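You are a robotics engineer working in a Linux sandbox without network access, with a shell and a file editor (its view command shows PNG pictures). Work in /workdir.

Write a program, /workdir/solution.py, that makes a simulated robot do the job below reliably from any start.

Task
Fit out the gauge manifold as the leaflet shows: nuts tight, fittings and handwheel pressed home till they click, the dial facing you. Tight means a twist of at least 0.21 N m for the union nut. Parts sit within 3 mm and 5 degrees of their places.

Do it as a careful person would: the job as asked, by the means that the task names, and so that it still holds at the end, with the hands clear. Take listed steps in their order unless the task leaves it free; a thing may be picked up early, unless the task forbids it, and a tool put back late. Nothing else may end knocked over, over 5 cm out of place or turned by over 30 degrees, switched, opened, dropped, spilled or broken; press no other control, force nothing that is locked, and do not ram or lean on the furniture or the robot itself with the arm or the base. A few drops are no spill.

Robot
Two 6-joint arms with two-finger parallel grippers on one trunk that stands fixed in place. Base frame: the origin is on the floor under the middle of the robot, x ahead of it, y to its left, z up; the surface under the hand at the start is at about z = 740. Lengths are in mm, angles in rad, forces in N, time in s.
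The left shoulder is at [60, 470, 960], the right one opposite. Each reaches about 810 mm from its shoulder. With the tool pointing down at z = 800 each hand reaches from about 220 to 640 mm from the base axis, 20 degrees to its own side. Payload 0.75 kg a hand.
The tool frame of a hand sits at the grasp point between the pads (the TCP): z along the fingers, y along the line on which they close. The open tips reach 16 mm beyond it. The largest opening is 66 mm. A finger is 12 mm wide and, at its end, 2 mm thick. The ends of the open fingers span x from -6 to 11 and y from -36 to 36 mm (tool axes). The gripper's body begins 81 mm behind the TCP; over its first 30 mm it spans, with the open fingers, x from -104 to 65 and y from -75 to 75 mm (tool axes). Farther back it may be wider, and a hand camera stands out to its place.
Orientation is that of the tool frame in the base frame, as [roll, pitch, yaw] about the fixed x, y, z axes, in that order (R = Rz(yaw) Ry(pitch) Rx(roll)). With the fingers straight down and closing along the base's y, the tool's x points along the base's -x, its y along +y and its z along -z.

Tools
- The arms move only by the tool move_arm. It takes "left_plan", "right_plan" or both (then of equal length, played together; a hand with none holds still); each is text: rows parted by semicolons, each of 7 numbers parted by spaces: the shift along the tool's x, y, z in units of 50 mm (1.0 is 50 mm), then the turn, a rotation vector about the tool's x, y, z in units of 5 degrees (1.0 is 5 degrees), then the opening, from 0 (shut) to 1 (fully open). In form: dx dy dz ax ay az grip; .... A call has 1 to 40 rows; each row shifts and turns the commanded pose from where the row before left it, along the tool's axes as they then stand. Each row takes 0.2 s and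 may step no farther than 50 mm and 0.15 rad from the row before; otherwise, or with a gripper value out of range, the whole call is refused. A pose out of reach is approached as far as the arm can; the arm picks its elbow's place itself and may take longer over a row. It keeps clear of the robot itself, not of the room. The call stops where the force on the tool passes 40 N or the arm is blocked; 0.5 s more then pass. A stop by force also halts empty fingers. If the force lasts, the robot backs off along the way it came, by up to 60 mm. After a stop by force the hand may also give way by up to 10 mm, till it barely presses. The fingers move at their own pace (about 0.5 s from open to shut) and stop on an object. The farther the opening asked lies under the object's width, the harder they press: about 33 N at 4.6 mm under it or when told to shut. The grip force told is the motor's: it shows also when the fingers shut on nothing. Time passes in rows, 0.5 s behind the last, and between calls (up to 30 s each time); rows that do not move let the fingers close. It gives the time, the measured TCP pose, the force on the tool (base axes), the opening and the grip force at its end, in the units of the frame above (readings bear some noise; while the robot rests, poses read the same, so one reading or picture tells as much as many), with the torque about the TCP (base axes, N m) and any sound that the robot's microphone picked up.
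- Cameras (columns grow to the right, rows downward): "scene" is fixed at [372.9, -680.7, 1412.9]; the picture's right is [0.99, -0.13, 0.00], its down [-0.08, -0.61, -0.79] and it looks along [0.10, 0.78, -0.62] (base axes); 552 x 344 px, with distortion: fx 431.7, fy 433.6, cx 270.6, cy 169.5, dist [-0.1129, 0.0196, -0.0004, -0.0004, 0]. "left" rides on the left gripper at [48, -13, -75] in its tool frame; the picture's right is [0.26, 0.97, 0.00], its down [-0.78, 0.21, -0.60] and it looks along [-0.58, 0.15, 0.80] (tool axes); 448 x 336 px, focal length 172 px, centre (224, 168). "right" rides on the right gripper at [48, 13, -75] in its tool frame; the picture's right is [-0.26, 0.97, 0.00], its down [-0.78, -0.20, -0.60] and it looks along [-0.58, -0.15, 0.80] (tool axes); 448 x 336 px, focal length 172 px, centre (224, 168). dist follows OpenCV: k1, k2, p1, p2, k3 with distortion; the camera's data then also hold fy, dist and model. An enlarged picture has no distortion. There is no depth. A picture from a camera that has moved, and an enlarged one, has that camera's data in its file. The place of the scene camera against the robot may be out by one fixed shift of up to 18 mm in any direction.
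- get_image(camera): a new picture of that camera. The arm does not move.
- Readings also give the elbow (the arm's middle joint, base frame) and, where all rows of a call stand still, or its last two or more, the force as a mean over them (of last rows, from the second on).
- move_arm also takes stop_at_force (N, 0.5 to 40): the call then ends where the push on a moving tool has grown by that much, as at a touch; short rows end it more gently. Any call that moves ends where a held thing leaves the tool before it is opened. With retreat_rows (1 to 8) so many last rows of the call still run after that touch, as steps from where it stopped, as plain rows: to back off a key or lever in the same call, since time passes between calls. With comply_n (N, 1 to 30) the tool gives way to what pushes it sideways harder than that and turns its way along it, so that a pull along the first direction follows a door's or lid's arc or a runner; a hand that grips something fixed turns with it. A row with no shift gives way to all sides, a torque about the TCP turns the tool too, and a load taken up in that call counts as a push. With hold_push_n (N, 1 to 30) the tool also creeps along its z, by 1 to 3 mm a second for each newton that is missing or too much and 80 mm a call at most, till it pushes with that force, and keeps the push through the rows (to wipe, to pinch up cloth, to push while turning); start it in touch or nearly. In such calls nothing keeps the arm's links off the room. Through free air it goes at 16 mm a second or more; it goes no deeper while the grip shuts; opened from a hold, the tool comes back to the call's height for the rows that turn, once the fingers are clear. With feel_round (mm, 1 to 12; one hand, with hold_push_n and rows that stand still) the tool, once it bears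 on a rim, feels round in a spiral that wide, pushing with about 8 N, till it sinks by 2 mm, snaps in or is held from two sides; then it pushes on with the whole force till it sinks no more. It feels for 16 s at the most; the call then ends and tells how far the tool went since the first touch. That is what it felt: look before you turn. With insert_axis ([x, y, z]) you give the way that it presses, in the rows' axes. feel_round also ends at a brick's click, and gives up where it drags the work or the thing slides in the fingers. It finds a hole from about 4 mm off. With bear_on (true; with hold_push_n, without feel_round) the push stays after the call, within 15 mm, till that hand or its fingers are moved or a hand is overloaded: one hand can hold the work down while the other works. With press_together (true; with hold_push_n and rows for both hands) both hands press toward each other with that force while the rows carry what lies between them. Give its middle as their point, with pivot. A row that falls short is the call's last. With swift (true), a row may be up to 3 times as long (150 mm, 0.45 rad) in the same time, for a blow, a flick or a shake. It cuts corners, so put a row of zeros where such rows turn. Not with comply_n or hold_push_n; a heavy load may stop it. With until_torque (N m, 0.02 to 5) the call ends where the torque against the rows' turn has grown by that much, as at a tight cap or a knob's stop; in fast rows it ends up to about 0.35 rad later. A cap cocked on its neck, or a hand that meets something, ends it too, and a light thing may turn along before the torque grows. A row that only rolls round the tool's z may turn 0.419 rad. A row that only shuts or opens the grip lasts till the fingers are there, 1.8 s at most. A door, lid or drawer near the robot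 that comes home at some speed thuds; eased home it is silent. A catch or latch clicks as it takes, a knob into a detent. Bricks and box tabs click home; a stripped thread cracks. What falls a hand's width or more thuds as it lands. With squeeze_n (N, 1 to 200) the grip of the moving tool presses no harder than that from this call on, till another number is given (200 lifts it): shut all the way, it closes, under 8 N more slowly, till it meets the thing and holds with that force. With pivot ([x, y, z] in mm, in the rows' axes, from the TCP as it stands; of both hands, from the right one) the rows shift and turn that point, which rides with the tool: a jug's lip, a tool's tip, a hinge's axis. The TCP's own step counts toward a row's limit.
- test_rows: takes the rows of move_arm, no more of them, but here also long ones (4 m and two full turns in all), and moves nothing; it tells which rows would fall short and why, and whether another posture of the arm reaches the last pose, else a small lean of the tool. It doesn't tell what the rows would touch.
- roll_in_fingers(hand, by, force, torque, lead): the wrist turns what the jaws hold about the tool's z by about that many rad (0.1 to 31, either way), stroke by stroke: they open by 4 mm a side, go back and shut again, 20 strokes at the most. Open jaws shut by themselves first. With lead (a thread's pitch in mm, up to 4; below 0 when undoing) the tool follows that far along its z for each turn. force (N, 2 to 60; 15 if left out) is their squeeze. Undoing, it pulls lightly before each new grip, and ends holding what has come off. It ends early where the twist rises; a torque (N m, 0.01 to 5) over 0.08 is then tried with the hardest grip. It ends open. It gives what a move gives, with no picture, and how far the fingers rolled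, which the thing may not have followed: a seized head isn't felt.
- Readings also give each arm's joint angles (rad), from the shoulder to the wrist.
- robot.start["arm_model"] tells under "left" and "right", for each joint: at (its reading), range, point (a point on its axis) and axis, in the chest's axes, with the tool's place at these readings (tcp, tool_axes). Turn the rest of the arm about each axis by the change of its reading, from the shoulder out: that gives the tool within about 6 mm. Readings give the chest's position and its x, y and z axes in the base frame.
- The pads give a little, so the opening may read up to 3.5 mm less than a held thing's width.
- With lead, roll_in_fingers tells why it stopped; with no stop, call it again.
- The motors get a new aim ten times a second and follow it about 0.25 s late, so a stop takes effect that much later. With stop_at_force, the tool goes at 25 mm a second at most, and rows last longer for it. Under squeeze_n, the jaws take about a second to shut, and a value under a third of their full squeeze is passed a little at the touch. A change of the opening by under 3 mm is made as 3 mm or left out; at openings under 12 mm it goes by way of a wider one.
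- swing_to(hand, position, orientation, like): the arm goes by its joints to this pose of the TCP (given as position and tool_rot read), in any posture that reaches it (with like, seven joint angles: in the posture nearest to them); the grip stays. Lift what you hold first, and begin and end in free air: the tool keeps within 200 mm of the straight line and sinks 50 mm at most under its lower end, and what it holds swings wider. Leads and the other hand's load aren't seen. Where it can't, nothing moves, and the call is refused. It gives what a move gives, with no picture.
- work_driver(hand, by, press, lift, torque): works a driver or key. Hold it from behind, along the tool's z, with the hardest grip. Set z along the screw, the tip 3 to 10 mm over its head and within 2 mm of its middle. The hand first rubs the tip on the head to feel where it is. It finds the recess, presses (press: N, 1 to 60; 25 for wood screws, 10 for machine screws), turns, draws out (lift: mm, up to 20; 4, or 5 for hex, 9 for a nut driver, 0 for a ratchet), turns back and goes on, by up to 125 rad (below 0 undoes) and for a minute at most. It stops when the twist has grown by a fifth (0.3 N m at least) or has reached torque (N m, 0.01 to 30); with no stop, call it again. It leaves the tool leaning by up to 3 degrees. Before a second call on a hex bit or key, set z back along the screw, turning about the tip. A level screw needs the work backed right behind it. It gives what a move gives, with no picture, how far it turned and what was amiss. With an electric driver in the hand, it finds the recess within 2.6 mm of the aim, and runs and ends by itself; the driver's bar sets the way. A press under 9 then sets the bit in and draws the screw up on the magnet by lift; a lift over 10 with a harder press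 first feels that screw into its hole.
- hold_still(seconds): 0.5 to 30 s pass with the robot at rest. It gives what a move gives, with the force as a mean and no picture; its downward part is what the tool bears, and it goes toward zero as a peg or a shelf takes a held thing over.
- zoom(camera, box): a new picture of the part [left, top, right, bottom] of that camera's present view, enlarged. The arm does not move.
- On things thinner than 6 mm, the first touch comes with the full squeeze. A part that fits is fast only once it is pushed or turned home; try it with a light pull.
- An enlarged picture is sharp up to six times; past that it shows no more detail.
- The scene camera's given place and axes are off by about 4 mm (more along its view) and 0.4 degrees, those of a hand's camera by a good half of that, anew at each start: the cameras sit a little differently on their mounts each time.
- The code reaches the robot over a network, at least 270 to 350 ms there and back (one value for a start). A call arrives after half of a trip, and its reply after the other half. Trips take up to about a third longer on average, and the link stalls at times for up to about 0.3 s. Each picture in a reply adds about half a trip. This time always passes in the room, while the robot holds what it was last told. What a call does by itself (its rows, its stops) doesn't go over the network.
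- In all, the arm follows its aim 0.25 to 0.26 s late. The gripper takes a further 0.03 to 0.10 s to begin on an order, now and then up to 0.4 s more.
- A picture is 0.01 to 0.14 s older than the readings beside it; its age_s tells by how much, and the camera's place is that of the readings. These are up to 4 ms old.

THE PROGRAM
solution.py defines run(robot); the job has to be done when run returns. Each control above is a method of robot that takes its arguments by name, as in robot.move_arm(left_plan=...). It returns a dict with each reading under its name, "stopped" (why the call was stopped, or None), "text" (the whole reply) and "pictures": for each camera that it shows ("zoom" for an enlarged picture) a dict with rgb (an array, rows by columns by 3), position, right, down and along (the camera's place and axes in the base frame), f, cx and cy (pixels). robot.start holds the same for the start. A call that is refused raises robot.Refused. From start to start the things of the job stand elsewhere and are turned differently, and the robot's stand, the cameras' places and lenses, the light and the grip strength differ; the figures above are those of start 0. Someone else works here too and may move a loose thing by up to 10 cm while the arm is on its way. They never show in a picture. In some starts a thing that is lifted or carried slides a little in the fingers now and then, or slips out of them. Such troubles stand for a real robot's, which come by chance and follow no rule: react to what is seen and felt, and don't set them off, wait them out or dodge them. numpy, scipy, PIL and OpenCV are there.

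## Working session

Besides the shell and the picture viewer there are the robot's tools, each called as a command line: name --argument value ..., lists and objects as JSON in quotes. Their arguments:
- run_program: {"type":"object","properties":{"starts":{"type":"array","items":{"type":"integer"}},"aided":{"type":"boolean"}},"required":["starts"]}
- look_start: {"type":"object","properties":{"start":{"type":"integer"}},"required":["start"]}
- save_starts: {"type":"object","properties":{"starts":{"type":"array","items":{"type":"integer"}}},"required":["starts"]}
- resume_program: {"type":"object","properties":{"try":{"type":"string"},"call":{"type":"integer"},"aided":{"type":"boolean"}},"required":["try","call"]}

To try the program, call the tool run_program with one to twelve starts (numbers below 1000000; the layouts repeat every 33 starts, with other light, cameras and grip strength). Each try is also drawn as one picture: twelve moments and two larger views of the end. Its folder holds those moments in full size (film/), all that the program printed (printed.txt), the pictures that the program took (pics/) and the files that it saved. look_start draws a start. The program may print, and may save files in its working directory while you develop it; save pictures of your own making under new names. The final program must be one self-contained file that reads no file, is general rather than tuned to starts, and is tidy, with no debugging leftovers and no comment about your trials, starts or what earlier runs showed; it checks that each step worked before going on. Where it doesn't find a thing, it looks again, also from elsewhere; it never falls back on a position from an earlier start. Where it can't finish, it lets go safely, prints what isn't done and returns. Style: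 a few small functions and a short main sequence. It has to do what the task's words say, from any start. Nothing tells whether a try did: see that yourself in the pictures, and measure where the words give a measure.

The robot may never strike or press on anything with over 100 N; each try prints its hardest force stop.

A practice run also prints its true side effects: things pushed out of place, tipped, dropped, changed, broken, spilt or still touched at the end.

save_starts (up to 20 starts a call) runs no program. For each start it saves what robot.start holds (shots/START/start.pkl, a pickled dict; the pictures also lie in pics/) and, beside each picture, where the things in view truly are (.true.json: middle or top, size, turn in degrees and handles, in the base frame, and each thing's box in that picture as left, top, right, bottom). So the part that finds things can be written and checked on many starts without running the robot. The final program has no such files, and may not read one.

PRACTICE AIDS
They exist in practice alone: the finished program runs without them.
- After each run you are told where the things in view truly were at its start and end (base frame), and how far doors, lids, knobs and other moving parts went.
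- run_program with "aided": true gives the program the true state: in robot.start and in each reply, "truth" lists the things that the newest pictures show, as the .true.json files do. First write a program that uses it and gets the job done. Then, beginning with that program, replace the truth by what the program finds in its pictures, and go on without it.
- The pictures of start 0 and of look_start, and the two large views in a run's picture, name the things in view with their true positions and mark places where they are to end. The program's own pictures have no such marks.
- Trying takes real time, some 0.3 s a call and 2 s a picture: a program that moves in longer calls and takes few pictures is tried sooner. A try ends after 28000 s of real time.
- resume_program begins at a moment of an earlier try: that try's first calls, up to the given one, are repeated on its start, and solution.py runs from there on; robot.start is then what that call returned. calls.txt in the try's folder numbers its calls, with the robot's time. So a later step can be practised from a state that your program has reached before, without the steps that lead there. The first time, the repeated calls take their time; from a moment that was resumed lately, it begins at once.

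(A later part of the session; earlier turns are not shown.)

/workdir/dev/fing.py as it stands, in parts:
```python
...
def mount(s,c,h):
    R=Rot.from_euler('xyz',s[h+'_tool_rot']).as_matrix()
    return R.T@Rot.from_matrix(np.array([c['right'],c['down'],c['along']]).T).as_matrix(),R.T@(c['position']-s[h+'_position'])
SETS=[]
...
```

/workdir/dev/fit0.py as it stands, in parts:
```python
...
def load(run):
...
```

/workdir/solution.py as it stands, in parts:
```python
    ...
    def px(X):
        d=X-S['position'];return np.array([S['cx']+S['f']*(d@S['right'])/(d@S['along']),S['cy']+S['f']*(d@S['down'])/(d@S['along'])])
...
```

```bash
cd /workdir/dev
mkdir -p src; cat > src/10_geometry.py <<'E'
"""Fit out the gauge manifold: ferrules, union nuts, fittings, handwheel.

All places are in the manifold's frame (mm): the origin is on the bench under
the bar, x runs across it away from the robot, y along it and z up.  Each arm
calibrates itself in that frame from its own camera's pictures of the manifold.
"""
from dataclasses import dataclass

import cv2
import numpy as np
from scipy.ndimage import gaussian_filter1d, map_coordinates
from scipy.spatial.transform import Rotation

UP = np.array([0.0, 0.0, 1.0])
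BENCH_Z = 740.0

# The manifold and its rack.
PORTS = {"dial": 120.0, "sensor": 54.0, "vent": -12.0, "hose": -78.0}
PORT_TOP, VALVE_Y = 55.7, -144.0
FEET_Y = (87.0, -111.0)
RACK_X = 110.0
SLOTS = {"vent": -110.0, "dial": -40.0, "hose": 30.0, "sensor": 100.0}

# The arms.
UPPER_ARM, FOREARM, HAND, ELBOW_BEND = 305.87, 300.0, 199.8, 0.196
SHOULDERS = {"left": np.array([60.0, 470.0, 960.0]), "right": np.array([60.0, -470.0, 960.0])}
FULL_OPENING = 66.0
PAD_X, TIP_Z = 3.15, 16.0


class Failed(Exception):
    """A step could not be done."""


# ---------------------------------------------------------------- geometry

def vec(*values):
    return np.array(values, float)


def unit(v):
    return v / np.linalg.norm(v, axis=-1, keepdims=True)


def rot_z(a):
    c, s = np.cos(a), np.sin(a)
    return np.array([[c, -s, 0], [s, c, 0], [0, 0, 1]])


def rot_y(a):
    c, s = np.cos(a), np.sin(a)
    return np.array([[c, 0, s], [0, 1, 0], [-s, 0, c]])


def turn(rotvec):
    return Rotation.from_rotvec(rotvec).as_matrix()


def rotvec(R):
    return Rotation.from_matrix(R).as_rotvec()


def attitude(yaw, tilt):
    """Tool axes: fingers down, leaning `tilt` degrees toward the heading `yaw`."""
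    return rot_z(np.radians(yaw)) @ rot_y(np.pi - np.radians(tilt))


@dataclass
class Pose:
    p: np.ndarray
    R: np.ndarray

    def __matmul__(self, other):
        if isinstance(other, Pose):
            return Pose(self.p + self.R @ other.p, self.R @ other.R)
        return self.p + np.asarray(other, float) @ self.R.T

    def inv(self):
        return Pose(-self.R.T @ self.p, self.R.T)

    def shifted(self, by):
        return Pose(self.p + by, self.R)

    def nudged(self, step):
        """Shifted by step[:3] and turned about its own origin by step[3:]."""
        return Pose(self.p + step[:3], turn(step[3:]) @ self.R)

    def minus(self, other):
        return np.r_[self.p - other.p, rotvec(self.R @ other.R.T)]

    def swung(self, centre, angle):
        """Turned about the upright line through `centre`."""
        Q = rot_z(angle)
        return Pose(centre + Q @ (self.p - centre), Q @ self.R)


def upright(p):
    return Pose(np.array(p, float), np.eye(3))


def links(q):
    """Joint points, joint axes and tool pose, measured from the shoulder."""
    waist = rot_z(q[0])
    fore = waist @ rot_y(q[1] + q[2])
    rolled = fore @ rot_z(q[3])
    R = rolled @ rot_y(q[4]) @ rot_z(q[5])
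    elbow = UPPER_ARM * (waist @ rot_y(q[1] + ELBOW_BEND))[:, 2]
    wrist = elbow + FOREARM * fore[:, 2]
    points = np.array([0 * UP, 0 * UP, elbow, wrist, wrist, wrist])
    axes = np.array([UP, waist[:, 1], waist[:, 1], fore[:, 2], rolled[:, 1], R[:, 2]])
    return points, axes, Pose(wrist + HAND * R[:, 2], R)


def forward(q):
    return links(q)[2]


def inverse(pose):
    """Joint angles for a tool pose measured from the shoulder."""
    w = pose.p - HAND * pose.R[:, 2]
    bend = np.arccos(np.clip((w @ w - UPPER_ARM ** 2 - FOREARM ** 2) / (2 * UPPER_ARM * FOREARM), -1, 1))
    lean = np.arctan2(np.hypot(w[0], w[1]), w[2]) - np.arctan2(
        FOREARM * np.sin(bend), UPPER_ARM + FOREARM * np.cos(bend))
    waist = np.arctan2(w[1], w[0])
    W = (rot_z(waist) @ rot_y(lean + bend)).T @ pose.R
    return vec(waist, lean - ELBOW_BEND, bend + ELBOW_BEND, np.arctan2(W[1, 2], W[0, 2]),
               np.arccos(np.clip(W[2, 2], -1, 1)), np.arctan2(W[2, 1], -W[2, 0]))


def jacobian(q, point):
    """How a point riding on the tool shifts, and the tool turns, with each joint."""
    points, axes, _ = links(q)
    return np.vstack([np.cross(axes, point - points).T, axes.T])


def solid(x, y, z0, z1, half_x=0.0, half_y=0.0, radius=0.0):
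    """An upright box, cylinder or rounded box."""
    return vec(x, y, z0, z1, half_x, half_y, radius)


def clearance(points, solids):
    """Signed distance from each point to the nearest solid."""
    s, p = np.asarray(solids), points[..., None, :]
    d = np.abs(p[..., :2] - s[:, :2]) - s[:, 4:6]
    side = np.linalg.norm(np.maximum(d, 0), axis=-1) + np.minimum(d.max(-1), 0) - s[:, 6]
    level = np.maximum(s[:, 2] - p[..., 2], p[..., 2] - s[:, 3])
    outside = np.hypot(np.maximum(side, 0), np.maximum(level, 0))
    return (outside + np.minimum(np.maximum(side, level), 0)).min(-1)


def hidden(eye, points, solids):
    """Which points have a solid's bounding box between them and the eye."""
    s = np.asarray(solids)
    half = s[:, 4:6] + 0.9 * s[:, 6:] - 0.5
    low, high = np.c_[s[:, :2] - half, s[:, 2] + 0.5], np.c_[s[:, :2] + half, s[:, 3] - 0.5]
    start, way = points[:, None], (eye - points)[:, None] + 1e-9
    a, b = (low - start) / way, (high - start) / way
    enter, leave = np.minimum(a, b).max(-1), np.maximum(a, b).min(-1)
    return ((enter < leave) & (leave > 0) & (enter < 1)).any(1)


def fixture_solids():
    solids = [solid(0, -4.7, 10, 38, 18.5, 164), solid(0, 172, 10, 38, 15, 14),
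              solid(0, VALVE_Y, 38, 50, radius=13), solid(0, VALVE_Y, 50, 62, radius=4),
              solid(RACK_X, -5, 0, 25, 15, 130), solid(RACK_X, -5, 0, 6.5, 15, 148)]
    solids += [solid(0, y, 0, 10.5, 39, 10.5) for y in FEET_Y]
    solids += [solid(x, y, 10, 13.7, radius=5.8) for x in (-31, 31) for y in FEET_Y]
    return solids + [solid(0, y, 38, PORT_TOP, radius=12.5) for y in PORTS.values()]


def finger_corners(width, side):
    """Cross-sections (level, corner, xyz) of one finger in the tool frame."""
    levels = [(TIP_Z, -1.7, 8.0, 0.0, 2.4), (-33, -19, 18.2, 4.7, 23), (-52, -27, 31, 6.5, 26), (-60, -24, 28, 7, 26)]
    return np.array([[(x, side * (width / 2 + y), z) for x, y in ((x0, y0), (x1, y0), (x1, y1), (x0, y1))]
                     for z, x0, x1, y0, y1 in levels])
E
cat > src/20_vision.py <<'E'


# ---------------------------------------------------------------- pictures

class Picture:
    """A pinhole picture, the pose of its camera and the pixels that the hand covers."""

    def __init__(self, data, pose=None):
        self.rgb = data["rgb"].astype(np.float32)
        self.f, self.centre = data["f"], vec(data["cx"], data["cy"]) - 0.5
        self.size = vec(*self.rgb.shape[1::-1])
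        axes = turn(rotvec(np.column_stack([data["right"], data["down"], data["along"]])))
        self.pose = pose or Pose(np.array(data["position"], float), axes)
        self.covered = np.zeros(self.rgb.shape[:2], np.uint8)
        grey = self.rgb.mean(2)
        self.grey = grey / np.clip(np.percentile(grey, 75), 60, None)

    def pixels(self, local):
        return self.centre + self.f * local[..., :2] / np.maximum(local[..., 2:], 1.0)

    def project(self, points):
        return self.pixels(self.pose.inv() @ points)

    def on_level(self, uv, z):
        """Where the ray through a pixel meets the height z."""
        ray = self.pose.R @ np.r_[(uv - self.centre) / self.f, 1.0]
        return self.pose.p + ray * (z - self.pose.p[2]) / min(ray[2], -1e-6)

    def cover(self, points):
        hull = cv2.convexHull(self.project(points).clip(-1e4, 1e4).astype(np.int32))
        cv2.fillConvexPoly(self.covered, hull, 1)
        cv2.polylines(self.covered, [hull], True, 1, 7)

    def shows(self, uv):
        inside = ((uv > 3) & (uv < self.size - 4)).all(-1)
        u, v = np.moveaxis(np.round(uv).clip(0, self.size - 1).astype(int), -1, 0)
        return inside & (self.covered[v, u] == 0)


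# An edge model is an array (sample, 3, xyz) of point, tangent and way to the brighter side.

def line(a, b, bright, count):
    a, b = vec(*a), vec(*b)
    points = a + (np.arange(count)[:, None] + 0.5) / count * (b - a)
    return np.stack(np.broadcast_arrays(points, unit(b - a), vec(*bright)), 1)


def circle(centre, radius, bright_outside, count=24):
    a = np.arange(count) * 2 * np.pi / count
    out = np.c_[np.cos(a), np.sin(a), 0 * a]
    return np.stack([vec(*centre) + radius * out, np.cross(UP, out), out if bright_outside else -out], 1)


def hexagon(centre, radius):
    corners = [centre + radius * vec(np.sin(a), np.cos(a), 0) for a in np.arange(7) * np.pi / 3]
    return np.concatenate([line(a, b, unit(centre - (a + b) / 2), 2) for a, b in zip(corners, corners[1:])])


def outline(a, b, out, z0, z1, eye, bright_outside, count):
    """The outline of an upright face from a to b: its foot if it faces the eye, else its top."""
    out = vec(*out, 0)
    z = z0 if (eye[:2] - a) @ out[:2] > 0 else z1
    return line((*a, z), (*b, z), out if bright_outside else -out, count)


def fixture_edges(eye):
    edges = [hexagon(vec(x, y, 13.7), 5.8) for x in (-31, 31) for y in FEET_Y]
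    edges += [hexagon(vec(RACK_X + 0.7, y, 6.7), 5.9) for y in (-144.8, 135.2)]
    for y in PORTS.values():
        edges += [circle((0, y, PORT_TOP), 8.77, True), circle((0, y, PORT_TOP), 11.73, False)]
    edges.append(outline((-15, -168.5), (15, -168.5), (0, -1), 9.6, 38.1, eye, False, 5))
    for s in (-1, 1):
        edges.append(outline((18.5 * s, -165), (18.5 * s, 155), (s, 0), 9.6, 38.1, eye, False, 30))
        x = RACK_X + 0.7 + 14.9 * s
        edges.append(outline((x, -130), (x, 120), (s, 0), 0, 25, eye, True, 24))
        for y in FEET_Y:
            edges.append(outline((39.2 * s, y - 8), (39.2 * s, y + 8), (s, 0), 0, 10.6, eye, True, 5))
            edges += [outline((22 * s, y + 10.5 * t), (38 * s, y + 10.5 * t), (0, t), 0, 10.6, eye, True, 5)
                      for t in (-1, 1)]
    return np.concatenate(edges)


def finger_edges(width):
    edges = []
    for s in (-1, 1):
        y = s * width / 2
        outer, back = vec(8.0, y + 2.4 * s, TIP_Z), vec(0.206, 0.425 * s, -1)
        inner, flank = vec(-1.7, y, TIP_Z), vec(-0.35, 0.096 * s, -1)
        edges += [line(outer + back, outer + 25 * back, (0, s, 1), 14),
                  line((7.0, y, TIP_Z), (-0.7, y, TIP_Z), (0, -s, 0), 10),
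                  line(inner + flank, inner + 40 * flank, (0, -s, 0), 14)]
    return np.concatenate(edges)


def project_edges(pic, edges, in_camera):
    """Pixels of the samples and their normals toward the brighter side."""
    points = edges[:, 0]
    uv = pic.pixels(in_camera @ points)
    along = pic.pixels(in_camera @ (points + 0.1 * edges[:, 1])) - uv
    bright = pic.pixels(in_camera @ (points + 0.1 * edges[:, 2])) - uv
    normal = unit(np.c_[-along[:, 1], along[:, 0]] + 1e-12)
    return uv, normal * np.sign((normal * bright).sum(1))[:, None]


def find_steps(image, uv, normal, reach):
    """Offset along each normal of the best dark-to-bright step, and its strength."""
    t = np.arange(-reach - 2, reach + 2.01, 0.5)
    at = uv[:, None] + t[:, None] * normal[:, None]
    profile = map_coordinates(image, [at[..., 1], at[..., 0]], order=1, mode="nearest")
    slope = 2 * gaussian_filter1d(profile, 1.6, axis=1, order=1, mode="nearest")
    peak = (slope >= np.roll(slope, 1, 1)) & (slope >= np.roll(slope, -1, 1)) & (np.abs(t) <= reach)
    merit = np.where(peak, slope * np.exp(-0.5 * (t / reach) ** 2), 0)
    i, k = np.arange(len(uv)), merit.argmax(1).clip(1, len(t) - 2)
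    before, top, after = slope[i, k - 1], slope[i, k], slope[i, k + 1]
    offset = t[k] + 0.25 * (before - after) / np.minimum(before - 2 * top + after, -1e-6)
    return offset, np.where(merit[i, k] > 0, top, 0)


@dataclass
class Fit:
    pose: Pose
    information: np.ndarray
    found: int
    share: float


def align(pic, model, prior, spread, reach, start=None, thing=None):
    """Refine a pose until the model's edges lie on the picture's.

    model(pose) gives pairs of image and edges.  The pose is that of the edges'
    frame, or, where `thing` gives that frame, the pose of the camera.
    `spread` is the covariance of `prior`, `reach` the first search range in pixels.
    """
    pose, stiffness = start or prior, np.linalg.inv(spread)
    finest = 1.5 * np.sqrt(pic.f / 172)
    in_camera = (lambda x: x.inv() @ thing) if thing else (lambda x: pic.pose.inv() @ x)
    steps = np.diag([1e-2] * 3 + [1e-4] * 3)
    for reach in np.geomspace(max(reach, 1.5 * finest), finest, 5):
        points, normals, targets, weights = [], [], [], []
        for image, edges in model(pose):
            uv, normal = project_edges(pic, edges, in_camera(pose))
            seen = pic.shows(uv)
            offset, strength = find_steps(image, uv[seen], normal[seen], reach)
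            points.append(edges[seen, 0])
            normals.append(normal[seen])
            targets.append(uv[seen] + offset[:, None] * normal[seen])
            weights.append(np.clip(strength / 0.05, 0, 1) * (strength > 0.012))
        points, normals, targets, weights = map(np.concatenate, (points, normals, targets, weights))

        def misfit(x):
            return ((pic.pixels(in_camera(x) @ points) - targets) * normals).sum(1)

        for _ in range(3):
            r = misfit(pose)
            J = np.array([(misfit(pose.nudged(d)) - r) / d.sum() for d in steps]).T
            w = weights ** 2 / (1 + (4 * r / reach) ** 2) / (0.4 * reach) ** 2
            information = J.T @ (w[:, None] * J)
            pose = pose.nudged(-np.linalg.solve(information + stiffness,
                                                J.T @ (w * r) + stiffness @ pose.minus(prior)))
    good = (weights > 0.25) & (np.abs(misfit(pose)) < 0.5 * finest)
    return Fit(pose, information, int(good.sum()), good.sum() / max(len(good), 1))


def spread_of(shift, degrees):
    return np.diag(np.r_[np.broadcast_to(shift, 3), np.radians(np.broadcast_to(degrees, 3))] ** 2.0)


def edge_field(image, blur, floor):
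    """Gradient directions of the image, fading out where it is flat."""
    smooth = cv2.GaussianBlur(image, (0, 0), blur)
    gradient = np.dstack([cv2.Sobel(smooth, cv2.CV_32F, 1, 0), cv2.Sobel(smooth, cv2.CV_32F, 0, 1)]) / 8
    return gradient / (np.linalg.norm(gradient, axis=2, keepdims=True) + floor)


def coarse_turns(pic, edges, degrees):
    """The few turns of the camera, within so many degrees, that best lay the edges on the picture."""
    field = edge_field(pic.grey, 1.6 * pic.f / 172, 0.012) * (pic.covered == 0)[..., None]
    _, normal = project_edges(pic, edges, pic.pose.inv())
    across, about = np.arange(-degrees, degrees + 0.1, 0.8), np.arange(-degrees, degrees + 0.1, 2.0) * 0.7
    turns = np.radians(np.stack(np.meshgrid(across, across, about), -1).reshape(-1, 3))
    local = pic.pose.inv() @ edges[:, 0]
    score = []
    for chunk in np.array_split(turns, len(turns) // 500 + 1):
        uv = pic.pixels(local @ turn(chunk))
        u, v = np.moveaxis(np.round(uv).clip(0, pic.size - 1).astype(int), -1, 0)
        score.append((field[v, u] * normal).sum((1, 2)))
    score, best = np.concatenate(score), []
    for _ in range(4):
        best.append(turns[score.argmax()])
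        score[np.linalg.norm((turns - best[-1]) * [1, 1, 0.5], axis=1) < np.radians(2)] = -np.inf
    return [Pose(pic.pose.p, pic.pose.R @ turn(t)) for t in best]


def locate_camera(pic, solids, spread):
    """Fit the camera's pose to the manifold in its picture; None if the manifold is not made out."""
    def model(pose):
        edges = fixture_edges(pose.p)
        return [(pic.grey, edges[~hidden(pose.p, edges[:, 0], solids)])]

    distance = np.linalg.norm(pic.pose.p - vec(0, np.clip(pic.pose.p[1], -150, 150), 40))
    doubt = np.sqrt(np.diag(spread)[3:].max()) + np.sqrt(np.diag(spread)[:3].max()) / distance
    if doubt > np.radians(1.2):
        starts, reach = coarse_turns(pic, model(pic.pose)[0][1], min(13, 3 * np.degrees(doubt))), 0.035
    else:
        starts, reach = [pic.pose], 2.5 * doubt
    fit = max((align(pic, model, pic.pose, spread, reach * pic.f, start, upright([0, 0, 0])) for start in starts),
              key=lambda fit: fit.found * fit.share)
    return fit if fit.found >= (100 if len(starts) > 1 else 30) and fit.share > 0.55 else None


def colour_blobs(pic, channel):
    """Middles of the largest patches in which one colour channel clearly leads."""
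    rgb = cv2.GaussianBlur(pic.rgb, (0, 0), 1)
    lead = (rgb[..., channel] + 10) / (np.delete(rgb, channel, 2).max(2) + 10)
    mask = (lead > (1.7, 1.25, 1.45)[channel]) & (pic.covered == 0)
    _, _, stats, middles = cv2.connectedComponentsWithStats(mask.astype(np.uint8))
    order = 1 + np.argsort(-stats[1:, cv2.CC_STAT_AREA])[:12]
    return [(middles[i], stats[i, cv2.CC_STAT_AREA]) for i in order]


def guess_manifold(pic):
    """Rough pose of the manifold in the base frame, from the red vent and the blue sensor in the rack."""
    def candidates(channel, height, face):
        for uv, area in colour_blobs(pic, channel):
            place = pic.on_level(uv, BENCH_Z + height)
            size = area * ((pic.pose.inv() @ place)[2] / pic.f) ** 2 / face
            if 0.25 < size < 2.5:
                yield place, abs(np.log(size))

    span, guesses = SLOTS["sensor"] - SLOTS["vent"], []
    for vent, vent_doubt in candidates(0, 68, 600):
        for sensor, sensor_doubt in candidates(2, 70, 1400):
            way = sensor - vent
            stretch, heading = np.hypot(*way[:2]) / span, np.arctan2(-way[0], way[1])
            if 0.8 < stretch < 1.25 and abs(heading) < 0.8:
                middle = vec(*(vent + sensor)[:2] / 2, BENCH_Z)
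                origin = middle - rot_z(heading) @ vec(RACK_X, SLOTS["vent"] + span / 2, 0)
                guesses.append((vent_doubt + sensor_doubt + 8 * abs(stretch - 1), Pose(origin, rot_z(heading))))
    return min(guesses, key=lambda guess: guess[0])[1] if guesses else None
E
cat > src/30_arm.py <<'E'


# ---------------------------------------------------------------- the arms

READING_NOISE = spread_of(0.35, 0.08)
JOINT_PLAY = np.radians([0.15, 1.1, 0.3, 0.25, 0.2, 0.15])


class Arm:
    """One arm with its calibration, its camera and what is known of its joints' friction.

    The calibration holds the shoulder's place (3), the joints' zero errors (6)
    and the error of the camera's mount (6).
    """

    def __init__(self, robot, name):
        self.robot, self.name = robot, name
        self.side = 1 if name == "left" else -1
        self.take(robot.start)
        self.aim, self.opening = self.q, self.width
        self.sag, self.play, self.sense = np.zeros(6), JOINT_PLAY.copy(), np.zeros(6)
        self.mount = self.read.inv() @ Picture(robot.start["pictures"][name]).pose
        self.mount_spread = spread_of(2.5, 0.3)
        self.place_in(upright([0, 0, 0]))
        self.held = None

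    def take(self, reply):
        self.reply = reply
        self.read = Pose(vec(*reply[self.name + "_position"]),
                         Rotation.from_euler("xyz", reply[self.name + "_tool_rot"]).as_matrix())
        self.q = inverse(self.read.shifted(-SHOULDERS[self.name]))
        self.width = reply[self.name + "_grip_width"]
        return reply

    # Calibration.

    def place_in(self, manifold):
        """Begin the calibration anew from a rough pose of the manifold in the base frame."""
        self.sightings = []
        self.first = np.r_[manifold.inv() @ SHOULDERS[self.name], -rotvec(manifold.R)[2], np.zeros(11)]
        self.calibration = self.first.copy()
        self.first_spread = np.diag(np.r_[18, 18, 5, np.radians([2.5, 1, 1, 3, 2, 3]), np.zeros(6)] ** 2)
        self.first_spread[9:, 9:] = self.mount_spread
        self.spread = self.first_spread

    @property
    def shoulder(self):
        return self.calibration[:3]

    @property
    def eye(self):
        """The camera's pose in the tool frame."""
        return self.mount.nudged(self.calibration[9:])

    def tool_at(self, q):
        return forward(q + self.calibration[3:9]).shifted(self.shoulder)

    @property
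    def pose(self):
        return self.tool_at(self.q)

    def joints_for(self, pose):
        return inverse(pose.shifted(-self.shoulder)) - self.calibration[3:9]

    def camera_at(self, q):
        """The camera's pose and its derivative by the calibration."""
        tool = self.tool_at(q)
        camera = tool @ self.eye
        joints = jacobian(q + self.calibration[3:9], camera.p - self.shoulder)
        return camera, np.hstack([np.eye(6)[:, :3], joints, np.kron(np.eye(2), tool.R)])

    def learn(self, fit):
        """Add a sighting of the manifold and solve the calibration again."""
        weight = np.linalg.solve(np.eye(6) + fit.information @ READING_NOISE, fit.information)
        self.sightings.append((self.q, fit.pose, weight))
        stiffness = np.linalg.inv(self.first_spread)
        for _ in range(3 if len(self.sightings) < 6 else 1):
            normal, pull = stiffness.copy(), stiffness @ (self.first - self.calibration)
            for q, seen, weight in self.sightings:
                camera, J = self.camera_at(q)
                miss = seen.minus(camera)
                trust = 1.0 if len(self.sightings) < 6 else 1 / (1 + miss @ weight @ miss / 30)
                normal += trust * J.T @ weight @ J
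                pull += trust * J.T @ weight @ miss
            self.spread = np.linalg.inv(normal)
            self.calibration = self.calibration + self.spread @ pull

    def measure_mount(self):
        """Find the camera's place on the hand from the open fingertips in its picture."""
        reply = self.robot.zoom(camera=self.name, box=[144, 92, 304, 212])
        pic = Picture(reply["pictures"]["zoom"], self.mount)
        edges, tool = finger_edges(self.width), upright([0, 0, 0])
        dark = np.minimum(pic.rgb.mean(2), 70) / 130
        rough = align(pic, lambda _: [(dark, edges)], self.mount, self.mount_spread, 30, thing=tool)
        fit = align(pic, lambda _: [(pic.grey, edges)], self.mount, self.mount_spread, 5, rough.pose, tool)
        if fit.share < 0.75:
            return False
        self.mount = fit.pose
        self.mount_spread = np.linalg.inv(fit.information + np.linalg.inv(self.mount_spread)) + spread_of(0.15, 0.02)
        return True

    # Pictures.

    def picture(self, around=None, radius=0.0):
        """The whole view, or an enlarged one of a ball of that radius round a place."""
        camera = self.pose @ self.eye
        if around is None:
            data = self.robot.get_image(camera=self.name)["pictures"][self.name]
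        else:
            view = self.robot.start["pictures"][self.name]
            local, size = camera.inv() @ around, vec(*view["rgb"].shape[1::-1])
            half = size / size[1] * np.clip(view["f"] * radius / local[2], size[1] / 12, size[1] / 2.1)
            middle = np.clip(vec(view["cx"], view["cy"]) + view["f"] * local[:2] / local[2], half, size - half)
            box = [int(v) for v in np.r_[middle - half, middle + half]]
            data = self.robot.zoom(camera=self.name, box=box)["pictures"]["zoom"]
        pic = Picture(data, camera)
        for side in (-1, 1):
            corners = self.pose @ finger_corners(self.width, side)
            pic.cover(corners[:2].reshape(-1, 3))
            pic.cover(corners[1:].reshape(-1, 3))
        return pic

    def sight(self, pic, solids):
        """Correct the picture's pose and the calibration by the manifold, if that is in view."""
        _, J = self.camera_at(self.q)
        fit = locate_camera(pic, solids, J @ self.spread @ J.T + READING_NOISE)
        if fit:
            self.learn(fit)
            pic.pose = fit.pose
        return fit

    # Motion.

    def rows_through(self, aims):
        """Rows that lead the commanded pose through these joint angles."""
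        rows = []
        for aim in aims:
            start, end = forward(self.aim), forward(aim)
            step = end.minus(start)
            count = int(max(np.linalg.norm(step[:3]) / 48, np.linalg.norm(step[3:]) / 0.145)) + 1
            for k in range(count):
                R = start.nudged(step * k / count).R
                rows.append(np.r_[R.T @ step[:3] / 50, np.degrees(R.T @ step[3:]) / 5] / count)
            self.aim = aim
        return rows

    def play_rows(self, rows, **options):
        for at in range(0, len(rows), 40):
            plan = "; ".join(" ".join(f"{v:.5f}" for v in (*row, self.opening / FULL_OPENING))
                             for row in rows[at:at + 40])
            if self.take(self.robot.move_arm(**{self.name + "_plan": plan}, **options))["stopped"]:
                break
        return self.reply

    def drive(self, path, rest=1, free=True, **options):
        """Lead the joints along a path, aiming beyond it by their friction and sag."""
        aims, last, run = [], self.q, np.zeros(6)
        for q in path:
            step = q - last
            moves = np.abs(step) > np.radians(0.02)
            run = np.where(moves & (np.sign(step) != self.sense), 0, run) + np.abs(step)
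            self.sense = np.where(moves, np.sign(step), self.sense)
            aims.append(q + self.sense * self.play - self.sag)
            last = q
        reply = self.play_rows(self.rows_through(aims) + [np.zeros(6)] * rest, **options)
        if reply["stopped"]:
            self.aim = self.q + self.sense * self.play - self.sag
        elif free:
            self.sag += (self.q - last) * np.where(run > np.radians(0.5), 0.7, 0.3)
        return reply

    def straight(self, goal, step=30.0, start=None):
        """Joint angles along the straight line to a pose."""
        start = start or self.pose
        way = goal.minus(start)
        count = int(max(np.linalg.norm(way[:3]) / step, np.linalg.norm(way[3:]) / 0.11)) + 1
        return [self.joints_for(start.nudged(way * k / count)) for k in range(1, count + 1)]

    def go(self, goal, step=30.0, **options):
        return self.drive(self.straight(goal, step), **options)

    def swing(self, goal):
        """Go by the joints, in free air."""
        way = self.joints_for(goal) - self.q
        count = int(np.abs(way / [0.06, 0.06, 0.09, 0.12, 0.12, 0.12]).max()) + 1
        return self.drive([self.q + way * k / count for k in range(1, count + 1)])

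    def grip(self, opening, **options):
        self.opening = float(np.clip(opening, 0, FULL_OPENING))
        return self.play_rows([np.zeros(6)] * 2, **options)

    def stretch(self, pose):
        """Distance from the shoulder to the wrist."""
        return np.linalg.norm(pose.p - HAND * pose.R[:, 2] - self.shoulder)

    def heading_to(self, place):
        return np.degrees(np.arctan2(*(place - self.shoulder)[1::-1]))
E
cat > build.py <<'E'
import sys,glob,os
os.chdir(os.path.dirname(os.path.abspath(__file__)))
s=''.join(open(f).read() for f in sorted(glob.glob('src/*.py')))
open('sol.py','w').write(s)
for f in sys.argv[1:]: s+='\n\n'+open(f).read()
compile(s,'solution.py','exec')
open('../solution.py','w').write(s)
E
python3 build.py; cat > /tmp/t.py <<'E'
import sys; sys.path.insert(0,'/workdir/dev')
from sol import *
import pickle,json
np.set_printoptions(precision=1,suppress=True,linewidth=170)
for s in range(20):
    S=pickle.load(open(f'/workdir/shots/{s}/start.pkl','rb'))
    T={t['name']:t for c in('scene','left','right') for t in json.load(open(f'/workdir/shots/{s}/pics/000_{c}.true.json'))['things']}
    O=np.array(T['dial gauge']['centre'])+[-110,40,-52];o=[]
    for c in('scene','left','right'):
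        d=dict(S['pictures'][c])
        if c=='scene':
            K=np.array([[d['f'],0,d['cx']],[0,d['fy'],d['cy']],[0,0,1]]);K2=K.copy();K2[1,1]=d['f'];d['rgb']=cv2.undistort(d['rgb'],K,d['dist'],None,K2)
        g=guess_manifold(Picture(d));o.append(None if g is None else np.r_[(g.p-O)[:2],np.degrees(rotvec(g.R)[2])])
    print(s,*o)
E
python3 /tmp/t.py
```

```text
0 [ 1.3  0.8 -0.4] None None
1 [25.5 -7.3  0.1] None None
2 [-11.3 -11.5  -0.3] None None
3 [13.   5.5 -0.5] None None
4 [ 6.6 -1.9  0.5] None None
5 [-14.6   3.   -0.8] None None
6 [ 9.3  4.6 -0.9] None None
7 [ 9.6  6.4 -0.1] None None
8 [-2.  -5.3 -0.5] None None
9 [ 2.7  6.4 -0.3] None None
10 [ 8.   9.9 -0.5] None None
11 [-5.1  5.1  0.4] None None
12 [ 8.6  0.  -0.2] None None
13 None None None
14 [2.2 3.9 0.2] None None
15 [-2.8  5.5 -0.6] [12.4 14.9  0.7] None
16 [ 12.8 -10.2   0.3] None [33.8 -5.   1.6]
17 [ 8.2 22.4 -0.7] None None
18 [11.7 -3.6 -0. ] None None
19 [19.7  0.8  0.3] None None
```

```bash
cd /workdir; ls; ls dev dev/src runs; wc -l dev/src/*.py
```

```text
dev
pics
runs
shots
solution.py
start0
dev:
__pycache__
armfit.py
build.py
fing.py
fit0.py
fit1.py
lib0.py
mont.py
sol.py
src

dev/src:
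10_geometry.py
20_vision.py
30_arm.py

runs:
002_start0
003_start0
004_start0
005_start0
005_start6
005_start8
006_start0
007_start0
007_start6
  175 dev/src/10_geometry.py
  239 dev/src/20_vision.py
  197 dev/src/30_arm.py
  611 total
```

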